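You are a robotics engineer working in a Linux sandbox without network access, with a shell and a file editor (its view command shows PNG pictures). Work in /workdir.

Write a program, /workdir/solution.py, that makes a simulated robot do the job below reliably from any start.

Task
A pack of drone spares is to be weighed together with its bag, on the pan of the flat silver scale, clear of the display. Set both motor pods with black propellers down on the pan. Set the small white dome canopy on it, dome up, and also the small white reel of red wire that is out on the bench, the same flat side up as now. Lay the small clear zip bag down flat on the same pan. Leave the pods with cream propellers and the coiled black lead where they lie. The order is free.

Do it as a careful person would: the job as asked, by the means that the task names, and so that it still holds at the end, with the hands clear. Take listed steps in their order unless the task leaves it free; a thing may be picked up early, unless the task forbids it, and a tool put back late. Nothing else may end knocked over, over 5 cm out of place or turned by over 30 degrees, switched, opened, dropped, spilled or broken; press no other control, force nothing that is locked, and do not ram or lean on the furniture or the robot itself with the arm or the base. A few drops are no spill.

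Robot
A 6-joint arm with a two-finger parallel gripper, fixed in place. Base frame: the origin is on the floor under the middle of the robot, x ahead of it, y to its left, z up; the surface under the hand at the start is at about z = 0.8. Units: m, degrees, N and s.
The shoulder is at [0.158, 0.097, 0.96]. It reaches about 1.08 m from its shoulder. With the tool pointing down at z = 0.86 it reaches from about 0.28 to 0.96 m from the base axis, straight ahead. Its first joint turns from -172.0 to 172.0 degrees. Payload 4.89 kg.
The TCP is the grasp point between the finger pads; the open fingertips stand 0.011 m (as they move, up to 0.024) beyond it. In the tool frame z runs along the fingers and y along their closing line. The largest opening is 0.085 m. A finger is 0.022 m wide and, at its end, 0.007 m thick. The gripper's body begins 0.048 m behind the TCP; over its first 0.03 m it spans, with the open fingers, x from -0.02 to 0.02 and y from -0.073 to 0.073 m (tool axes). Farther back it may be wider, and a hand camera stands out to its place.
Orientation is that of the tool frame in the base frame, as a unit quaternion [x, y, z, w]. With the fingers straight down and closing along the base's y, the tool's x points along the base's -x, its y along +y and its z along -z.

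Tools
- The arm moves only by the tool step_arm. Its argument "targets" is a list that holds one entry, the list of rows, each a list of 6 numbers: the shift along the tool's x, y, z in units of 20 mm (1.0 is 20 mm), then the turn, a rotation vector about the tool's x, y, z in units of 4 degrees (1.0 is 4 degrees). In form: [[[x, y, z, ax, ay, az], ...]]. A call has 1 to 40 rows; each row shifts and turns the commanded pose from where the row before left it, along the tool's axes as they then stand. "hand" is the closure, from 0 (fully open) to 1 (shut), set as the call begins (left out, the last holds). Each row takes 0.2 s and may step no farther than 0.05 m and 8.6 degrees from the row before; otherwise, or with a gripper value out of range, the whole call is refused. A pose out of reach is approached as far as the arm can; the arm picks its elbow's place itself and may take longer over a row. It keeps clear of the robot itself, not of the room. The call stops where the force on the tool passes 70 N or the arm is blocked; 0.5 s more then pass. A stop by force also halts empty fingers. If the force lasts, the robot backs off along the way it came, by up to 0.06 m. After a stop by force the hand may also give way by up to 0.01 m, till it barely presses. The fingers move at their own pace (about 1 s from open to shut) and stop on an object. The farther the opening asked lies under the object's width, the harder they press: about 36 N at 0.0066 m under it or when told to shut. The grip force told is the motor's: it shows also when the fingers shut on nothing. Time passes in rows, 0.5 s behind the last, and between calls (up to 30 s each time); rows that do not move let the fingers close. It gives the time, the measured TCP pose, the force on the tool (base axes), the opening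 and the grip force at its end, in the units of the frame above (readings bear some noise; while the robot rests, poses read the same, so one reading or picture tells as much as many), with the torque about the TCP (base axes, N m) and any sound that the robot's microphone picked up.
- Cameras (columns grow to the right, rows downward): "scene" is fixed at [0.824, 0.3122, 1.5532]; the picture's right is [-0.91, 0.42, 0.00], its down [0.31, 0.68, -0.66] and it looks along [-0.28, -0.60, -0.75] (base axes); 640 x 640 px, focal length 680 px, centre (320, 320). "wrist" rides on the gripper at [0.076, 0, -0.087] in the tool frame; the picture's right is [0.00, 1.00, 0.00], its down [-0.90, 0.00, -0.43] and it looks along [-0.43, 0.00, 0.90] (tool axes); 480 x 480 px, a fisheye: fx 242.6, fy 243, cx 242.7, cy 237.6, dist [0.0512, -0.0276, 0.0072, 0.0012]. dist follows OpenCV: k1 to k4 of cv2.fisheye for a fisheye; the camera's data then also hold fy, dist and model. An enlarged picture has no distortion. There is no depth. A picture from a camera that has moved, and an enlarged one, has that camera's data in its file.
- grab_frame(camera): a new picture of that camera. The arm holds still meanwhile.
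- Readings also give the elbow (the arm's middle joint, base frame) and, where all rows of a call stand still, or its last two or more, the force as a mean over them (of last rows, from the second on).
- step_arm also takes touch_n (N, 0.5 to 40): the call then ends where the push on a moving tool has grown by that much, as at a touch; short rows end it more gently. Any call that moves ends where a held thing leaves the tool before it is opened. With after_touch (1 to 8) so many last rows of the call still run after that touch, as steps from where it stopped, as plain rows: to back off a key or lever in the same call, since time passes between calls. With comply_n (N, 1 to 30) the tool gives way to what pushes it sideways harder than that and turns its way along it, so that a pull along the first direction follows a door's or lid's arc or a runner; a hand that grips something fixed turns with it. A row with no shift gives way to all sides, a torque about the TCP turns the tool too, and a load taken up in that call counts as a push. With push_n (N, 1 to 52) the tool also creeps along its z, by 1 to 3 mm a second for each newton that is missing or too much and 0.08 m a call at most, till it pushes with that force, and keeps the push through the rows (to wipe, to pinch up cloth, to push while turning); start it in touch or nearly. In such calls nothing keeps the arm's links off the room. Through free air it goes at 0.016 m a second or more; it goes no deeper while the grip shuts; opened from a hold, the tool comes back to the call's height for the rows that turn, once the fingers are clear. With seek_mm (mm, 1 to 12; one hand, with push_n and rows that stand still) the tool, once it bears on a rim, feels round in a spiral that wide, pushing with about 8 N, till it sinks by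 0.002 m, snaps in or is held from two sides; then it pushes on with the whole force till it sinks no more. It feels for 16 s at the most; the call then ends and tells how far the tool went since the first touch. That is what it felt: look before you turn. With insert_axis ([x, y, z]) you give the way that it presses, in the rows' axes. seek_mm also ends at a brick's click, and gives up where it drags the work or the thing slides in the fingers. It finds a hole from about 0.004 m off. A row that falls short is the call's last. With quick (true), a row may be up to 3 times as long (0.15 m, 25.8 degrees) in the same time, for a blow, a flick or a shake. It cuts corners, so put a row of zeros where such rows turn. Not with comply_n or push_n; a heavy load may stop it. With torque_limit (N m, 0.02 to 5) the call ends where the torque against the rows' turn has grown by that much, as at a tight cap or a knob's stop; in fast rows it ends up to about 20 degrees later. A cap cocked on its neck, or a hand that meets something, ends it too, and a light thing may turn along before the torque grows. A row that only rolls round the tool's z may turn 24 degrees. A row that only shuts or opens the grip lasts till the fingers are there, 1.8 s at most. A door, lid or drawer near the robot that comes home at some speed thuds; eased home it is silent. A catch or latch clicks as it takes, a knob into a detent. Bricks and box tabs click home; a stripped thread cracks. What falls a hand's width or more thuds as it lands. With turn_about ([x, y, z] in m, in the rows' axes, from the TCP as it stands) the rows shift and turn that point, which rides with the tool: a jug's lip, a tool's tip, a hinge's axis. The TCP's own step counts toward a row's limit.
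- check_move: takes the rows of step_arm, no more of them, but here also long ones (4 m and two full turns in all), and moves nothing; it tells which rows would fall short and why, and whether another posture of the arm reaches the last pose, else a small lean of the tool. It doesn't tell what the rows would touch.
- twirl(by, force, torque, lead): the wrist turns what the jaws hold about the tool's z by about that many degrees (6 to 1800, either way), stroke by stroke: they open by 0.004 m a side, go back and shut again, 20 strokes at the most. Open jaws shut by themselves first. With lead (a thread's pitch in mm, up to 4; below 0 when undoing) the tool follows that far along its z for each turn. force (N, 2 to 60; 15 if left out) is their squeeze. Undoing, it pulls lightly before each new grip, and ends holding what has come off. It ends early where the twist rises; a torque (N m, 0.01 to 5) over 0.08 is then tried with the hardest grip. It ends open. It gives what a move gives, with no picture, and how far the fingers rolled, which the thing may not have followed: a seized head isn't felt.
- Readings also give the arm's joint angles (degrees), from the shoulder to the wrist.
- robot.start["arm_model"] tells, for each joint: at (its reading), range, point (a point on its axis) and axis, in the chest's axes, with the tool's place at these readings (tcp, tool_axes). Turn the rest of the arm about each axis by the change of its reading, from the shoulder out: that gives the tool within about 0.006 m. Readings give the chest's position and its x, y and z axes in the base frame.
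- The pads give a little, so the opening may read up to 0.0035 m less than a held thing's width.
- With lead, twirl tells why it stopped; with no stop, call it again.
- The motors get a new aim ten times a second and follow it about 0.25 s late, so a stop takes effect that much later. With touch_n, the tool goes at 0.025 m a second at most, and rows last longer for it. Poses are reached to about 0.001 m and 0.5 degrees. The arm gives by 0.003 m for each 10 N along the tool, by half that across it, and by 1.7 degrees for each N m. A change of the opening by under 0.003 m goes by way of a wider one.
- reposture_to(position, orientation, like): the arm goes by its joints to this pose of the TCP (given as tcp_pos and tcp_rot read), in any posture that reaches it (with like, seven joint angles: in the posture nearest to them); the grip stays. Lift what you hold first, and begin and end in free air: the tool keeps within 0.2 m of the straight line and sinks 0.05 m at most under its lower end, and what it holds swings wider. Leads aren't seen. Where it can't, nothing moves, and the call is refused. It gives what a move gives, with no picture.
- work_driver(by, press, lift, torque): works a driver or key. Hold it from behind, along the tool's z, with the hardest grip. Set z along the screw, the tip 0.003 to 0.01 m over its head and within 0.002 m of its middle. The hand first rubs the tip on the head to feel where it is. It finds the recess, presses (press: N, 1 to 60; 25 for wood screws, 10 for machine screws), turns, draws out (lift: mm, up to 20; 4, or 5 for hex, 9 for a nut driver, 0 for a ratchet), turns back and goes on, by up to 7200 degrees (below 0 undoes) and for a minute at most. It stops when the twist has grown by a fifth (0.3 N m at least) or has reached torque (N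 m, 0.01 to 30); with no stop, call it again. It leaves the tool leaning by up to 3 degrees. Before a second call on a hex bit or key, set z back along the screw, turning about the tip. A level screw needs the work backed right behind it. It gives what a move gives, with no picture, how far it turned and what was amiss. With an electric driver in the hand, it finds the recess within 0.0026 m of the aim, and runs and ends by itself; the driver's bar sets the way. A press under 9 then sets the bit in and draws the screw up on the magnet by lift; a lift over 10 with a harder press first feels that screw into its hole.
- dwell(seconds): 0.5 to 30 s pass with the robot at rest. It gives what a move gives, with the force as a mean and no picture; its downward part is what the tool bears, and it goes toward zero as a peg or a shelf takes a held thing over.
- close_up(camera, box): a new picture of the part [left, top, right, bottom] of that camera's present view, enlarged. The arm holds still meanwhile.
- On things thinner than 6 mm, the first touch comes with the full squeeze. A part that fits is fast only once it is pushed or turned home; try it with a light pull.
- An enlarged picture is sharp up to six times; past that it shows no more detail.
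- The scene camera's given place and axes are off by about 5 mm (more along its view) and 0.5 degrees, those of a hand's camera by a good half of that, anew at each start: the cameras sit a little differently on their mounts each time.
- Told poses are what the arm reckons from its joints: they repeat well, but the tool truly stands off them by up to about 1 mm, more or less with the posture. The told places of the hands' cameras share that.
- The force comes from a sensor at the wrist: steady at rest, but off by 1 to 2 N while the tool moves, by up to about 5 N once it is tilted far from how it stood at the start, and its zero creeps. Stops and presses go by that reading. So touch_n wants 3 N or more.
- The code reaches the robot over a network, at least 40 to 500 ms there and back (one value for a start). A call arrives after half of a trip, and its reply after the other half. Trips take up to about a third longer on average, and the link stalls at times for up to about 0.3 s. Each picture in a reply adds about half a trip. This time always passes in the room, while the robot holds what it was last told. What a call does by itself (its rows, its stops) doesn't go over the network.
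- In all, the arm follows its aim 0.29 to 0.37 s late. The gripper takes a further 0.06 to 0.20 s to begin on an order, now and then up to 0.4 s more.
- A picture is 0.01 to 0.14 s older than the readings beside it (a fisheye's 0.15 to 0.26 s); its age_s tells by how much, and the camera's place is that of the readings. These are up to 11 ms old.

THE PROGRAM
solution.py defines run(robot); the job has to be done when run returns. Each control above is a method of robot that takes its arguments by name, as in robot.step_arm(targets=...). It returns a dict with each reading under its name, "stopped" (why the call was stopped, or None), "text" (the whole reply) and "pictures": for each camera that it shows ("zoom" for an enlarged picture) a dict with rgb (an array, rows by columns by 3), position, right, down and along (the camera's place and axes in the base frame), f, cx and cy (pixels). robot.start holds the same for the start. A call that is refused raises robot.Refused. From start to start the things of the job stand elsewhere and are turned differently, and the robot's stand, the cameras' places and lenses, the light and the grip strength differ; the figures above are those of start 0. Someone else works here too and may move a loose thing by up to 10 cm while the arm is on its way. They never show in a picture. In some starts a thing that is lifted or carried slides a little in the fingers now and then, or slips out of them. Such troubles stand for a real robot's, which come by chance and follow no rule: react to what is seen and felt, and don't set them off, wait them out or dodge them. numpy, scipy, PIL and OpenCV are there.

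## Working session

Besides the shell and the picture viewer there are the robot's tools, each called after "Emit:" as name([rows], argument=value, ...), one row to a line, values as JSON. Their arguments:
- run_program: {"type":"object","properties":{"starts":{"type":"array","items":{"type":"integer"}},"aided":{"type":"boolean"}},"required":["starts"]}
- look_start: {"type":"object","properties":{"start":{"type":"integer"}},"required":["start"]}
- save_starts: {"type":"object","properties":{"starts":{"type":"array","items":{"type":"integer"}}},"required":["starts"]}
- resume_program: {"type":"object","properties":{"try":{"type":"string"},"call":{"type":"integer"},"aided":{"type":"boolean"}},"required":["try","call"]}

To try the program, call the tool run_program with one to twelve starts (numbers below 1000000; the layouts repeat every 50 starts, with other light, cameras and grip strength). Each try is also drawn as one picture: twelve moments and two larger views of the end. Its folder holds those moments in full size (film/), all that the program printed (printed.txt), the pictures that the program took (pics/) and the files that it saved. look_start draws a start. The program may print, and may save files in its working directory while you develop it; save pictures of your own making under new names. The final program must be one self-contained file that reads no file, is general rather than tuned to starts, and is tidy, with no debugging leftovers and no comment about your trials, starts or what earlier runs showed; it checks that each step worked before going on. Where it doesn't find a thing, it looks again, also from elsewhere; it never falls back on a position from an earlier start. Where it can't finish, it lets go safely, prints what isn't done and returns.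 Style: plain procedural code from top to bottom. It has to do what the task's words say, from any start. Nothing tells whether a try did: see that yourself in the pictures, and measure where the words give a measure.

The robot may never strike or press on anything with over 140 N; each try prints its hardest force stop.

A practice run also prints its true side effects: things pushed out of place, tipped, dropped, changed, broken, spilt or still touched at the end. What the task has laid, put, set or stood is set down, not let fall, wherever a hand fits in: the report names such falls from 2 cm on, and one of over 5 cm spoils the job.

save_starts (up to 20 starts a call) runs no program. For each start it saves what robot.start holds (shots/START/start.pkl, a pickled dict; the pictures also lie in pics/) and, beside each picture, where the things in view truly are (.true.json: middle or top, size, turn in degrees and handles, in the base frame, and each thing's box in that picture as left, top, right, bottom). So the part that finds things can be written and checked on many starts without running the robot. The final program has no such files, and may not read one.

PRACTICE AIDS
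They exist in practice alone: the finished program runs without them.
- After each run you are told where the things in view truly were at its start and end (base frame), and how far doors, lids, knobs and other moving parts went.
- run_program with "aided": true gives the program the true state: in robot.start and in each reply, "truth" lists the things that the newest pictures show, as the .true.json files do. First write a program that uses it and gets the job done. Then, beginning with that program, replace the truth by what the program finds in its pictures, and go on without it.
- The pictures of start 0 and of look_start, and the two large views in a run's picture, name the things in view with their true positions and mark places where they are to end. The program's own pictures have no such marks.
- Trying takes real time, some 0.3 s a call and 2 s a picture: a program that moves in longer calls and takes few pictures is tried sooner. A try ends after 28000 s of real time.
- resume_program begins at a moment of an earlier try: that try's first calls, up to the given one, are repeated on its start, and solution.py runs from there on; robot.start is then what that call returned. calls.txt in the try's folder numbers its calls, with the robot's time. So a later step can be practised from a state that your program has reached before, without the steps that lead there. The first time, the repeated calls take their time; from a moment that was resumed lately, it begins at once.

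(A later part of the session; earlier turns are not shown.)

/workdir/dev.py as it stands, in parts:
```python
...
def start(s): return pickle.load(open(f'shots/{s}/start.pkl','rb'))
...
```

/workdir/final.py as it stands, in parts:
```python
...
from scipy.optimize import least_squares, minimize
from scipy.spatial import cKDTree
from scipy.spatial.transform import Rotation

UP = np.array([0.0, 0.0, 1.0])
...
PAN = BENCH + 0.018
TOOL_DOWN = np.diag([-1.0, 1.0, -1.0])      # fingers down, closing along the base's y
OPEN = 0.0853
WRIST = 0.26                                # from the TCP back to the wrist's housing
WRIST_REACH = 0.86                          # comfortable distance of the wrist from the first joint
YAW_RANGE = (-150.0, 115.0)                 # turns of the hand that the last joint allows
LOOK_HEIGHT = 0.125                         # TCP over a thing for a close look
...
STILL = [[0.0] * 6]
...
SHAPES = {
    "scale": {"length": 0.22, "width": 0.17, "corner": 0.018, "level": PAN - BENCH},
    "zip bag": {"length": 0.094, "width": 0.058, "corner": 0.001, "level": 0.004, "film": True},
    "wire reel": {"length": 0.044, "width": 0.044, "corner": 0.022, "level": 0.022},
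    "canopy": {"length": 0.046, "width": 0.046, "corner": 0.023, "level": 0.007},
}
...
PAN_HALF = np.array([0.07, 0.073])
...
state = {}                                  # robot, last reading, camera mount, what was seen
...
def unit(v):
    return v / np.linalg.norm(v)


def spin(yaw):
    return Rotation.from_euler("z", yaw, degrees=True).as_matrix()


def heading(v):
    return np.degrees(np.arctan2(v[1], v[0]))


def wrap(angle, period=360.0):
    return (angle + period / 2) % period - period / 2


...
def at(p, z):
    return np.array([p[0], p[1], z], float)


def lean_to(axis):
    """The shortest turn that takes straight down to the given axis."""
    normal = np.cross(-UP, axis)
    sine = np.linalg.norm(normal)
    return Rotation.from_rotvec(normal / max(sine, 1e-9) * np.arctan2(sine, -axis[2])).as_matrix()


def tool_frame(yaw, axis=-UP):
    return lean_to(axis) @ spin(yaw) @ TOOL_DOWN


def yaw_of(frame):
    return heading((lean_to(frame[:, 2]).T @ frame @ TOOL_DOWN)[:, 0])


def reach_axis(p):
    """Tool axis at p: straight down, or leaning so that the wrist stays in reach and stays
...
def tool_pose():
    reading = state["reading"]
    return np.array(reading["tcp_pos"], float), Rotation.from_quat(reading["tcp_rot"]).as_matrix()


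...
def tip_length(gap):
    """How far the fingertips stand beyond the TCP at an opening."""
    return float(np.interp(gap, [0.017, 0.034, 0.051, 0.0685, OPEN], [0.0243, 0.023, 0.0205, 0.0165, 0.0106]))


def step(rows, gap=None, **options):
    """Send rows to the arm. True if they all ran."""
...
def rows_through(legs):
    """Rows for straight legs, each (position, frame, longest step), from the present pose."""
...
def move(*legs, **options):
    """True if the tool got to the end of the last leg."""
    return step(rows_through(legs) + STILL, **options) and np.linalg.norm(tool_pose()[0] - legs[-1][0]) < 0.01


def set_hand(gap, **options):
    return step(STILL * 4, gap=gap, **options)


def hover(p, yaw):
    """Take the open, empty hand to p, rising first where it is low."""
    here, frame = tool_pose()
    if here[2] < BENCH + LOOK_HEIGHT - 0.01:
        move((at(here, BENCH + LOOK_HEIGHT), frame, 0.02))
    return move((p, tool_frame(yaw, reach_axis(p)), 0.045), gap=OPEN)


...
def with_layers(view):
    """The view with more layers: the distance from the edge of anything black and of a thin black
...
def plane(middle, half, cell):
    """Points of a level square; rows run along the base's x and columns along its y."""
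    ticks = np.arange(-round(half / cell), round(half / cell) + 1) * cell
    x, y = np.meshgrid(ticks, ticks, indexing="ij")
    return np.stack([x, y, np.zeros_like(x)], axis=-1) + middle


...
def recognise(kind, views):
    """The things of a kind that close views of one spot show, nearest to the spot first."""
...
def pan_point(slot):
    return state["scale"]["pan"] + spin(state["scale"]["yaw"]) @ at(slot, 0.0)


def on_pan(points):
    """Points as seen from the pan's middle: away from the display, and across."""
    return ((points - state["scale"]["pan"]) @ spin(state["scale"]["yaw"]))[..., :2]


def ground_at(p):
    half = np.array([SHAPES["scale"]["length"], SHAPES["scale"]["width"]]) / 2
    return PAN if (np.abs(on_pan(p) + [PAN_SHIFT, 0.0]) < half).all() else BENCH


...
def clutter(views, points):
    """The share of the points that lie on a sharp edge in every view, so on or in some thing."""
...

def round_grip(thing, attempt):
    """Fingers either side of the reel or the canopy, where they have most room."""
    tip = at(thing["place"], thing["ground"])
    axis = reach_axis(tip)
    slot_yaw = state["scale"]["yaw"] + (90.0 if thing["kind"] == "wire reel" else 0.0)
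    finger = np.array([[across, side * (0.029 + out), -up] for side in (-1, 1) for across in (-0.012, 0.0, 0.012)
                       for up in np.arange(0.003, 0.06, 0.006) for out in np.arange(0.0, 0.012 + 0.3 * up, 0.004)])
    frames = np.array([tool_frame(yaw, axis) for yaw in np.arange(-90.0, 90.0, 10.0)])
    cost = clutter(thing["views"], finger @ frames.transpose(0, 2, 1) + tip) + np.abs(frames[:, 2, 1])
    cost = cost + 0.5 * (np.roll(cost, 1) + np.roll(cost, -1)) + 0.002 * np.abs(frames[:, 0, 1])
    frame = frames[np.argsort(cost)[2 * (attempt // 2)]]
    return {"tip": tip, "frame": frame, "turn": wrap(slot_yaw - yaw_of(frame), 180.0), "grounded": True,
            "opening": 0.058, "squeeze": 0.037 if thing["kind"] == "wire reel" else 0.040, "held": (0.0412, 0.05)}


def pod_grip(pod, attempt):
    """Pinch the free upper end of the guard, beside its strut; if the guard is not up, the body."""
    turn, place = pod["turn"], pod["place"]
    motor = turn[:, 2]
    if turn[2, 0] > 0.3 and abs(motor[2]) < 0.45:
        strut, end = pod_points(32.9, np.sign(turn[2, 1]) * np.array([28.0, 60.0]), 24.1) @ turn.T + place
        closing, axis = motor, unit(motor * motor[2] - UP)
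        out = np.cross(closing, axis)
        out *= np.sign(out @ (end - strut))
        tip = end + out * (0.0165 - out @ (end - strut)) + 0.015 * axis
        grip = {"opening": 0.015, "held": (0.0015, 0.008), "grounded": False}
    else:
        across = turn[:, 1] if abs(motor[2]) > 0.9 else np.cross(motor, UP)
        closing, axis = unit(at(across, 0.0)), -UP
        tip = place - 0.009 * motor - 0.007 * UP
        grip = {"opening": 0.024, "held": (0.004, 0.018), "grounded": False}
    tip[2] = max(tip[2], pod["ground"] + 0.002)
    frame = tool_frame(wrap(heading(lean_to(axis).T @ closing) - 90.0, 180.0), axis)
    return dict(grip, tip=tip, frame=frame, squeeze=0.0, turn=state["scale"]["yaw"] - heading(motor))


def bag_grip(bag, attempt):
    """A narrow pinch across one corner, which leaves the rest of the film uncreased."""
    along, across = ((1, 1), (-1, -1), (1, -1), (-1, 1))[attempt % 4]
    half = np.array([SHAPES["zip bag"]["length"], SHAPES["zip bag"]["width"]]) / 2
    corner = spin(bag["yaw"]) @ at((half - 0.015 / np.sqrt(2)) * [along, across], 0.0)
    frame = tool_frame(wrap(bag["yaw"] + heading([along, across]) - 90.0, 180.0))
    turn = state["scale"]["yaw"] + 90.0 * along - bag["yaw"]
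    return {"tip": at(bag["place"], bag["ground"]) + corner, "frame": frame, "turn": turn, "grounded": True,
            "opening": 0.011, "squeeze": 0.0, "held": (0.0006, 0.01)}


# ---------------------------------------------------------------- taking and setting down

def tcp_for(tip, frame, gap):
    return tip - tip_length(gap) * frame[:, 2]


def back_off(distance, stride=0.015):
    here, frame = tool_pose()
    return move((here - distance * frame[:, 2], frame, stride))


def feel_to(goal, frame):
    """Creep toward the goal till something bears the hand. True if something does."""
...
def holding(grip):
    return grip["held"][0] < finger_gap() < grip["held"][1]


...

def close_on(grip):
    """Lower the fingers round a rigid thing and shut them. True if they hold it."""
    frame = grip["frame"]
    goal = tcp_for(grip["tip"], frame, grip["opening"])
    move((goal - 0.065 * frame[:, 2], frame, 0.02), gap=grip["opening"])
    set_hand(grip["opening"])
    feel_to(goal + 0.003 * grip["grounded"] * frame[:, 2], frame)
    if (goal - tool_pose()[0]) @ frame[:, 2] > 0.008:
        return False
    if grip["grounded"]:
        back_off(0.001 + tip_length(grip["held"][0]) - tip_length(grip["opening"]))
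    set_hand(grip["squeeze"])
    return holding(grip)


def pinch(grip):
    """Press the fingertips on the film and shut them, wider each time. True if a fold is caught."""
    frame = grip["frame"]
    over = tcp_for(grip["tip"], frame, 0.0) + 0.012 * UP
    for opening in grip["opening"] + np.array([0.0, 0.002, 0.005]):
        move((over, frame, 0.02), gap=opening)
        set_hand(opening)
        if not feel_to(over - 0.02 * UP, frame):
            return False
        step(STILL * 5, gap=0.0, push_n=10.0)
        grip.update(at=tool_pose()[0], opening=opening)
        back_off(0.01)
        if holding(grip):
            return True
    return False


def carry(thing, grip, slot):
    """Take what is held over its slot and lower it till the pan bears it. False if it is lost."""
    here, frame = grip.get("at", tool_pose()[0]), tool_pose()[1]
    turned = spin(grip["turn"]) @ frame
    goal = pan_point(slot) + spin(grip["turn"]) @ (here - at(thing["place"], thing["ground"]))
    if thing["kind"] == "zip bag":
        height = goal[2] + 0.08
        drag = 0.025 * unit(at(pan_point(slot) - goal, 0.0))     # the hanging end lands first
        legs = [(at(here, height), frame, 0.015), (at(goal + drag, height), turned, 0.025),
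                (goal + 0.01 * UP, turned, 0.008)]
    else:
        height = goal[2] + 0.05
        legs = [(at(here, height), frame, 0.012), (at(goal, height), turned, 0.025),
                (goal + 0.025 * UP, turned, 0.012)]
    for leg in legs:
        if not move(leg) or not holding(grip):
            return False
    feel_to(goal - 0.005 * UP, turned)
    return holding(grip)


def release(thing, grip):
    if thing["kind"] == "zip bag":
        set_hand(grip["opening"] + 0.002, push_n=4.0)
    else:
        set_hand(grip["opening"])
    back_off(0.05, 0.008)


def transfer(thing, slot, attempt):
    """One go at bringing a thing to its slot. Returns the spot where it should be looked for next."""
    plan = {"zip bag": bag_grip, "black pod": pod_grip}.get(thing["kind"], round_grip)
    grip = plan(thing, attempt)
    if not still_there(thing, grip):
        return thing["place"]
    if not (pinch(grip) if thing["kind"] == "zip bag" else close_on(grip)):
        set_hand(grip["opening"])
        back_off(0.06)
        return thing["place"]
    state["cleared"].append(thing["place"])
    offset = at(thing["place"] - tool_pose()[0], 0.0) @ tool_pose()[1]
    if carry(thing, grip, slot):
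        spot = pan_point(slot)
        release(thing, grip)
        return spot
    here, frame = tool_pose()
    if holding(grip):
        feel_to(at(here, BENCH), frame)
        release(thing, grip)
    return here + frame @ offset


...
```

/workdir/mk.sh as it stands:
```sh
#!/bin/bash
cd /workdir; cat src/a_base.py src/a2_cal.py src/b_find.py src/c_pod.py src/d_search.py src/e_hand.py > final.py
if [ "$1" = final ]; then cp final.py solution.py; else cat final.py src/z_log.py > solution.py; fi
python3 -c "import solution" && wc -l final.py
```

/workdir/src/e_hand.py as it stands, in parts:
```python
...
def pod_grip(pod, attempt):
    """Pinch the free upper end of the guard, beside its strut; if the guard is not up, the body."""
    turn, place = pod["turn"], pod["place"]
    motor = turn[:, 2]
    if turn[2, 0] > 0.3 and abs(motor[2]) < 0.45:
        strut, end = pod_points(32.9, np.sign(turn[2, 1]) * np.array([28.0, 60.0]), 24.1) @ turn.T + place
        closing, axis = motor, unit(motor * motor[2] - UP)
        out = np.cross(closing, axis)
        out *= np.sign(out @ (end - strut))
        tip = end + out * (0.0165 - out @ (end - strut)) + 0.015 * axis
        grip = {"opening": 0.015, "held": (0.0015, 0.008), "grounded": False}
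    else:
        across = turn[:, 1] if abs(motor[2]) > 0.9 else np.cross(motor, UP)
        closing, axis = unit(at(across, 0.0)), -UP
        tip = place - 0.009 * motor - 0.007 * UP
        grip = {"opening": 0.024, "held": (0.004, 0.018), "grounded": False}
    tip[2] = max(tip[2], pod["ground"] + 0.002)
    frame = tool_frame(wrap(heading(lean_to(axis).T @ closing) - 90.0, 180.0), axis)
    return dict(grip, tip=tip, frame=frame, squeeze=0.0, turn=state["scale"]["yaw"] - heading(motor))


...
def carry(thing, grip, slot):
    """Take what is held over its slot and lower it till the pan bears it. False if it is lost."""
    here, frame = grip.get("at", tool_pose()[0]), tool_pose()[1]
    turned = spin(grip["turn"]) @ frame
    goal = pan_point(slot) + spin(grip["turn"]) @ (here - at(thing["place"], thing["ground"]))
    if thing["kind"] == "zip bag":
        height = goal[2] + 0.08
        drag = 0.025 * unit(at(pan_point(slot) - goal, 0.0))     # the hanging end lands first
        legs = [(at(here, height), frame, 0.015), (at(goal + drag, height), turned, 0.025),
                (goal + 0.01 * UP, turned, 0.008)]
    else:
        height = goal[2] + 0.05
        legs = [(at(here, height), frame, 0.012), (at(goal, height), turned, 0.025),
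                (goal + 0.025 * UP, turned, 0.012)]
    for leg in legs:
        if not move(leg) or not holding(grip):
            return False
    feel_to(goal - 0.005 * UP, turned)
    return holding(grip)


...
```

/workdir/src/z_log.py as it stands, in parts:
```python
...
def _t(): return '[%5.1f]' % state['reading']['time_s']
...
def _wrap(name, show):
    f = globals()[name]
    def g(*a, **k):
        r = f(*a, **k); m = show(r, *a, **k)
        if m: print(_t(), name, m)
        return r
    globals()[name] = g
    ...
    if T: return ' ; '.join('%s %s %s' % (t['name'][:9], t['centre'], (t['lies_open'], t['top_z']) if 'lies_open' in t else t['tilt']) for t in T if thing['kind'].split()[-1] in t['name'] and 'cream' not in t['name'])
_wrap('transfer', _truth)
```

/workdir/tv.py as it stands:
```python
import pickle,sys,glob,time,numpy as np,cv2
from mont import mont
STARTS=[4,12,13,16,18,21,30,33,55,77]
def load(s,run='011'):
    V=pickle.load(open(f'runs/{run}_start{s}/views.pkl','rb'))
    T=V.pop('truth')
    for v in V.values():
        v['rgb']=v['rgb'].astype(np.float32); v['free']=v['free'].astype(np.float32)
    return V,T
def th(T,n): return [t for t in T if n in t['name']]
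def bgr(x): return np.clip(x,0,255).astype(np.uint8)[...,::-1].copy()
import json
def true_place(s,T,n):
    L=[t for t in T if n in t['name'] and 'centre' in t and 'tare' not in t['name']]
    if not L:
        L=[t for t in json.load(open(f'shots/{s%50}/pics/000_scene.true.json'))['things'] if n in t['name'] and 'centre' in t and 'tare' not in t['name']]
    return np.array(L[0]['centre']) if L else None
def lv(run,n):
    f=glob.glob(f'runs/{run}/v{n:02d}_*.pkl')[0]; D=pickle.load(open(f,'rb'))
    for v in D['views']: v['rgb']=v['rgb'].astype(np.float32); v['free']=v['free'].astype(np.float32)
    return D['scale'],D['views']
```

View /workdir/v/a.png

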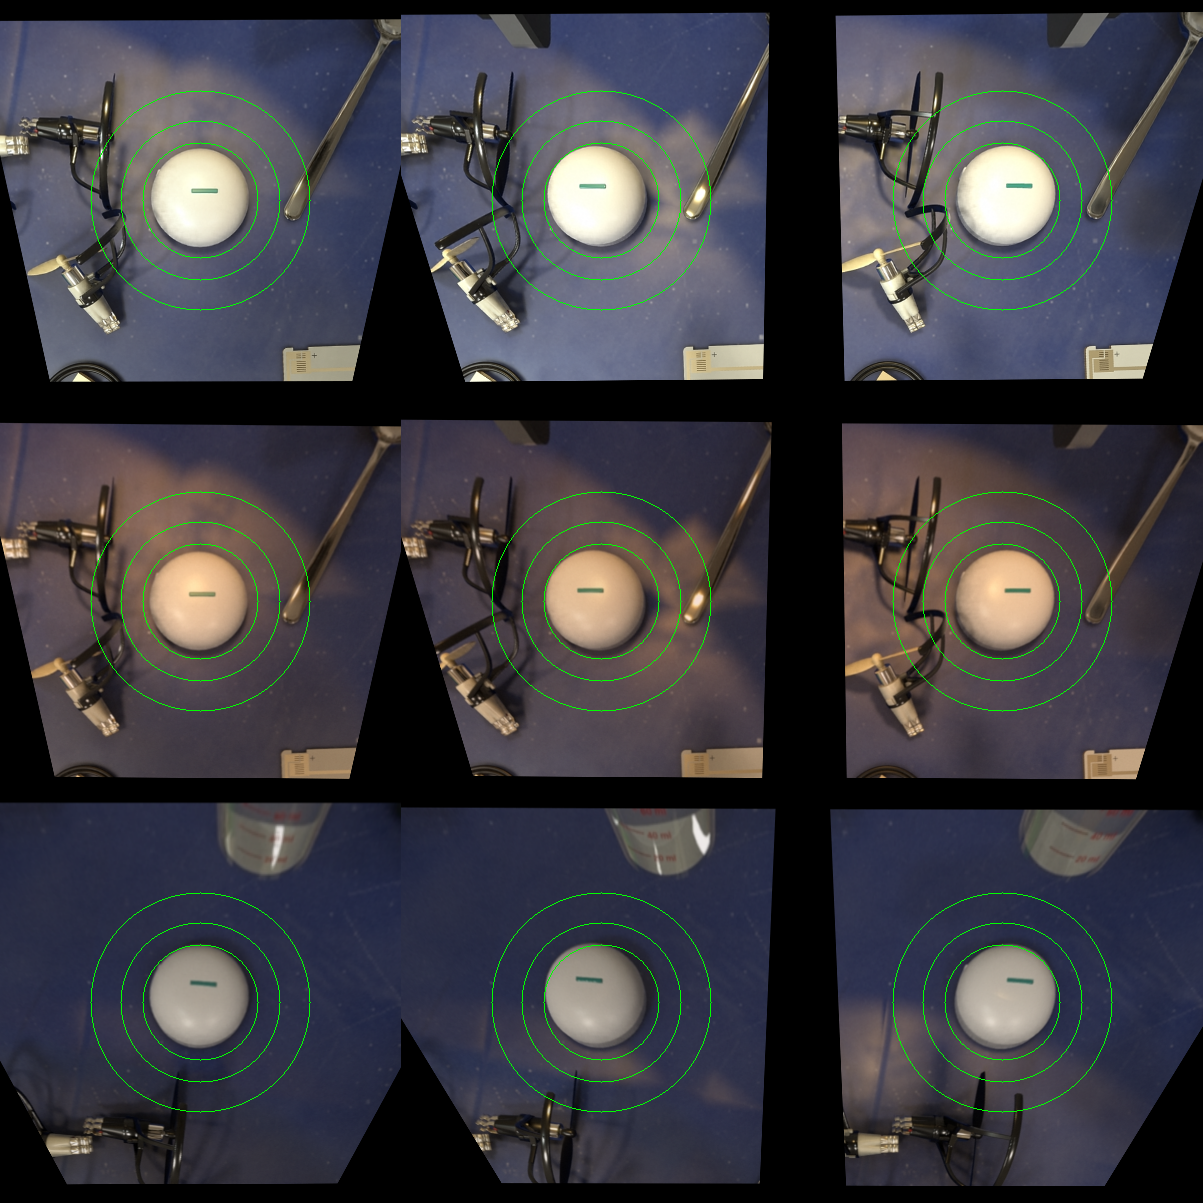

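```bash
cd /workdir && python3 - <<'E'
import re
p='src/e_hand.py'; s=open(p).read()
a=s.index('def round_grip'); b=s.index('def pod_grip')
s=s[:a]+'''def round_grip(thing, attempt):
    """Fingertips on the ground either side of the reel or the canopy, where they have most room.
    The hand leans only about its closing line, and then grips with the lower corners of its pads."""
    foot = at(thing["place"], thing["ground"])
    width = SHAPES[thing["kind"]]["width"]
    needed = at(reach_axis(foot), 0.0)
    needed *= np.linalg.norm(needed) > 0.08
    finger = np.array([[across, side * (0.028 + out), -up] for side in (-1, 1) for across in (-0.012, 0.0, 0.012)
                       for up in np.arange(0.003, 0.06, 0.006) for out in np.arange(0.0, 0.012 + 0.3 * up, 0.004)])
    grips, costs = [], []
    for yaw in np.arange(-90.0, 90.0, 10.0):
        ahead = spin(yaw)[:, 0]
        wanted = needed @ needed / (needed @ ahead + 1e-9)
        sine = np.clip(wanted, -0.6, 0.6)
        frame = tool_frame(yaw, at(sine * ahead, -np.sqrt(1.0 - sine ** 2)))
        tip = foot + at(np.clip(0.1 * sine, -0.008, 0.008) * ahead, FINGER_WIDTH / 2 * abs(sine))
        grips.append({"tip": tip, "frame": frame})
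        costs.append(clutter(thing["views"], (finger @ frame.T + tip)[None])[0] + 0.3 * abs(wanted))
    costs = np.array(costs) + 0.5 * (np.roll(costs, 1) + np.roll(costs, -1))
    grip = grips[np.argsort(costs + 1e-4 * np.abs(np.arange(-9, 9)))[attempt // 2]]
    slot_yaw = state["scale"]["yaw"] + (90.0 if thing["kind"] == "wire reel" else 0.0)
    return dict(grip, turn=wrap(slot_yaw - yaw_of(grip["frame"]), 180.0), width=width, opening=width + 0.011,
                squeeze=width - 0.009, held=(width - 0.005, width + 0.006))


'''+s[b:]
s=s.replace('''"held": (0.0015, 0.008), "grounded": False}''','''"held": (0.0015, 0.008)}''').replace('''"held": (0.004, 0.018), "grounded": False}''','''"held": (0.004, 0.018)}''')
a=s.index('def bag_grip'); b=s.index('# ---------------------------------------------------------------- taking')
s=s[:a]+'''def bag_grip(bag, attempt):
    """A narrow pinch across one corner, which leaves the rest of the film uncreased."""
    half = np.array([SHAPES["zip bag"]["length"], SHAPES["zip bag"]["width"]]) / 2
    grips = []
    for signs in ((1, 1), (-1, -1), (1, -1), (-1, 1)):
        tip = at(bag["place"], bag["ground"]) + spin(bag["yaw"]) @ at((half - 0.0106) * signs, 0.0)
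        grips.append({"tip": tip, "frame": tool_frame(wrap(bag["yaw"] + heading(signs) - 90.0, 180.0)),
                      "turn": state["scale"]["yaw"] + 90.0 * signs[0] - bag["yaw"]})
    level = [grip for grip in grips if all(ground_at(p) == bag["ground"] for p in plane(grip["tip"], 0.02, 0.02)[::2, ::2].reshape(-1, 3))]
    grips = level or grips
    return dict(grips[attempt % len(grips)], opening=0.011, held=(0.0006, 0.01))


'''+s[b:]
a=s.index('def close_on'); b=s.index('def pinch')
s=s[:a]+'''def close_on(grip):
    """Lower the fingers round a rigid thing and shut them. True if they hold it."""
    frame = grip["frame"]
    goal = tcp_for(grip["tip"], frame, grip["opening"])
    move((goal - 0.065 * frame[:, 2], frame, 0.02), gap=grip["opening"])
    set_hand(grip["opening"])
    feel_to(goal + (0.003 if "width" in grip else 0.0) * frame[:, 2], frame)
    if (goal - tool_pose()[0]) @ frame[:, 2] > (0.004 if "width" in grip else 0.008):
        return False
    if "width" in grip:                                         # the fingers reach farther as they shut
        back_off(tip_length(grip["width"]) - tip_length(grip["opening"]) - 0.0003)
    set_hand(grip["squeeze"])
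    return holding(grip)


'''+s[b:]
a=s.index('def carry'); b=s.index('def release')
s=s[:a]+'''def carry(thing, grip, slot):
    """Take what is held over its slot and lower it till the pan bears it. False if it is lost."""
    here, frame = grip.get("at", tool_pose()[0]), tool_pose()[1]
    turned = spin(wrap(yaw_of(frame) + grip["turn"]) - yaw_of(frame)) @ frame
    goal = pan_point(slot) + spin(grip["turn"]) @ (here - at(thing["place"], thing["ground"]))
    if thing["kind"] == "zip bag":                              # its hanging end lands first and is drawn out flat
        drag = unit(at(pan_point(slot) - goal, 0.0))
        legs = [(at(here, goal[2] + 0.085), frame, 0.015), (goal + 0.075 * drag + 0.085 * UP, turned, 0.025),
                (goal + 0.025 * drag + 0.025 * UP, turned, 0.008), (goal + 0.008 * UP, turned, 0.008)]
    else:
        rise = 0.055 if thing["kind"] == "black pod" else 0.04
        legs = [(at(here, goal[2] + rise), frame, 0.012), (goal + 0.04 * UP, turned, 0.025),
                (goal + 0.022 * UP, turned, 0.012)]
    for leg in legs:
        if not move(leg) or not holding(grip):
            return False
    feel_to(goal - 0.005 * UP, turned)
    return holding(grip)


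def slide_bag(bag, slot):
    """Draw the bag to its slot under two fingertips, since each pinch leaves a crease."""
    yaw, gap = wrap(bag["yaw"] - 90.0, 180.0), 0.04
    frame = tool_frame(yaw)
    touch = tcp_for(at(bag["place"], PAN), frame, gap)
    hover(touch + LOOK_HEIGHT * UP, yaw)
    move((touch + 0.05 * UP, frame, 0.02), gap=gap)
    if feel_to(touch - 0.003 * UP, frame) and tool_pose()[0][2] < touch[2] + 0.005:
        turn = wrap(state["scale"]["yaw"] - yaw, 180.0)
        step(rows_through([(at(pan_point(slot), tool_pose()[0][2]), tool_frame(yaw + turn), 0.004)]) + STILL, push_n=3.0)
    back_off(0.05, 0.008)
    return pan_point(slot)


'''+s[b:]
s=s.replace('''    plan = {"zip bag": bag_grip''','''    if thing["kind"] == "zip bag" and (np.abs(on_pan(thing["place"])) < PAN_HALF - 0.005).all():
        return slide_bag(thing, slot)
    plan = {"zip bag": bag_grip''')
open(p,'w').write(s)
p='src/a_base.py'; s=open(p).read()
s=s.replace('''OPEN = 0.0853
''','''OPEN = 0.0853
FINGER_WIDTH = 0.022
''').replace('from scipy.spatial import cKDTree\n','')
open(p,'w').write(s)
p='src/z_log.py'; s=open(p).read()
s=s.replace("if m: print(_t(), name, m)","if m: print(_t(), name, m, file=open('log.txt', 'a'))")
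s=s.replace("_wrap('transfer', _truth)","_wrap('transfer', _truth)\n_wrap('slide_bag', lambda r, *a: 'done')")
open(p,'w').write(s)
E
./mk.sh; python3 - <<'E'
import pickle
S=pickle.load(open('/workdir/shots/0/start.pkl','rb'))
print(S['arm_model']['range'], S['arm_model']['at'], S['arm_model']['point'][0])
E
cat > t14.py <<'E'
from tv import *
from final import *
for r,n in (('013_start0',8),('013_start12',6),('013_start13',9),('013_start4',6),('013_start4',4),('013_start4',26),('013_start13',5)):
    sc,V=lv(r,n); state['scale']=sc; state['first_joint']=np.array([0.06,0.]); V=[with_layers(v) for v in V]
    import pickle; S=pickle.load(open('/workdir/shots/0/start.pkl','rb')); state['first_joint']=np.array(S['arm_model']['point'][0][:2])
    kind='wire reel' if n in (4,5) else 'canopy'
    t=recognise(kind,V)[0]
    print(r,n,[(round(yaw_of(g['frame'])),round(np.degrees(np.arccos(-g['frame'][2,2]))),np.round((g['tip']-at(t['place'],t['ground']))*1000).tolist(),round(g['turn'])) for g in (round_grip(t,a) for a in (0,2,4))])
E
python3 t14.py
```

```text
959 final.py
[[-170.0, 170.0], [-95.0, 112.0], [0.0, 0.0], [2.0, 164.0], [-66.0, 273.0], [-170.0, 170.0], [-175.0, 175.0]] [-45.11, 8.43, 0.0, 96.71, 105.14, 90.02, -45.07] [0.06, 0.0, 0.0]
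013_start0 8 [(-70, 0, [0.0, 0.0, 0.0], 70), (-80, 0, [0.0, 0.0, 0.0], 80), (-90, 0, [0.0, 0.0, 0.0], 90)]
013_start12 6 [(-80, 0, [0.0, 0.0, 0.0], 80), (-70, 0, [0.0, 0.0, 0.0], 70), (-90, 0, [0.0, 0.0, 0.0], 90)]
013_start13 9 [(0, 20, [8.0, 0.0, 4.0], 0), (10, 20, [8.0, 1.0, 4.0], -10), (-10, 20, [8.0, -1.0, 4.0], 10)]
013_start4 6 [(0, 23, [8.0, 0.0, 4.0], 0), (10, 23, [8.0, 1.0, 4.0], -10), (-10, 23, [8.0, -1.0, 4.0], 10)]
013_start4 4 [(0, 0, [0.0, 0.0, 0.0], -90), (-10, 0, [0.0, 0.0, 0.0], -80), (-20, 0, [0.0, 0.0, 0.0], -70)]
013_start4 26 [(0, 0, [0.0, 0.0, 0.0], 0), (-10, 0, [0.0, 0.0, 0.0], 10), (10, 0, [0.0, 0.0, 0.0], -10)]
013_start13 5 [(0, 0, [0.0, 0.0, 0.0], 90), (-10, 0, [0.0, 0.0, 0.0], -80), (10, 0, [0.0, 0.0, 0.0], 80)]
```

```bash
cd /workdir && python3 - <<'E'
p='src/e_hand.py'; s=open(p).read()
s=s.replace('''def round_grip(''','''def handy(yaw, turn):
    """Of the two hand turns with the same closing line, the one that leaves the wrist room to turn on."""
    def strain(yaw):
        return abs(yaw) + sum(1000.0 for end in (yaw, wrap(yaw + turn)) if not YAW_RANGE[0] < end < YAW_RANGE[1])

    return min(wrap(yaw), wrap(yaw + 180.0), key=strain)


def round_grip(''')
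s=s.replace('''    frame = tool_frame(wrap(heading(lean_to(axis).T @ closing) - 90.0, 180.0), axis)
    return dict(grip, tip=tip, frame=frame, squeeze=0.0, turn=state["scale"]["yaw"] - heading(motor))
''','''    swing = state["scale"]["yaw"] - heading(motor)
    frame = tool_frame(handy(heading(lean_to(axis).T @ closing) - 90.0, swing), axis)
    return dict(grip, tip=tip, frame=frame, squeeze=0.0, turn=swing)
''')
a=s.index('def bag_grip'); b=s.index('# ---------------------------------------------------------------- taking')
s=s[:a]+'''def bag_grip(bag, attempt):
    """A narrow pinch across one corner, which leaves the rest of the film uncreased."""
    half = np.array([SHAPES["zip bag"]["length"], SHAPES["zip bag"]["width"]]) / 2
    grips, backed = [], []
    for signs in ((1, 1), (-1, -1), (1, -1), (-1, 1)):
        tip = at(bag["place"], bag["ground"]) + spin(bag["yaw"]) @ at((half - 0.0106) * signs, 0.0)
        turn = state["scale"]["yaw"] + 90.0 * signs[0] - bag["yaw"]
        grips.append({"tip": tip, "frame": tool_frame(handy(bag["yaw"] + heading(signs) - 90.0, turn)), "turn": turn})
        if all(ground_at(tip + 0.025 * spin(yaw)[:, 0]) == bag["ground"] for yaw in range(0, 360, 45)):
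            backed.append(grips[-1])
    grips = backed or grips
    return dict(grips[attempt % len(grips)], opening=0.011, held=(0.0006, 0.01))


'''+s[b:]
s=s.replace('''turned = spin(wrap(yaw_of(frame) + grip["turn"]) - yaw_of(frame)) @ frame''','''turned = spin(grip["turn"]) @ frame''')
open(p,'w').write(s)
E
./mk.sh; cat > lg.sh <<'E'
#!/bin/bash
# compact log of a run folder
for d in "$@"; do echo "== $d: $(cat runs/$d/printed.txt | tail -3)"; grep -v -e scale_near -e 'survey v' -e candidates -e mount_error runs/$d/log.txt | sed -e 's/ || next.*//' -e 's/recognise //' -e 's/\[[01]\.[0-9]*, -\?0\.[0-9]*, 0\.[0-9]*\] fit/fit/g' -e 's/the commanded pose is now the measured one//' | awk '{ if ($0 ~ /(feel_to|still_there|close_on|pinch|carry|transfer|step|slide)/) { sub(/^\[ *[0-9.]+\] /,""); printf " / %s", $0 } else printf "\n%s", $0 }' | sed -e 's/feel_to True short/f/g' -e 's/feel_to False short/nf/g' -e 's/still_there True//g' -e 's/ mm gap [0-9.]*//g' -e 's/ True//g' -e 's/ ; white[^/]*//' ; echo; done
E
chmod +x lg.sh
```

```text
969 final.py
```

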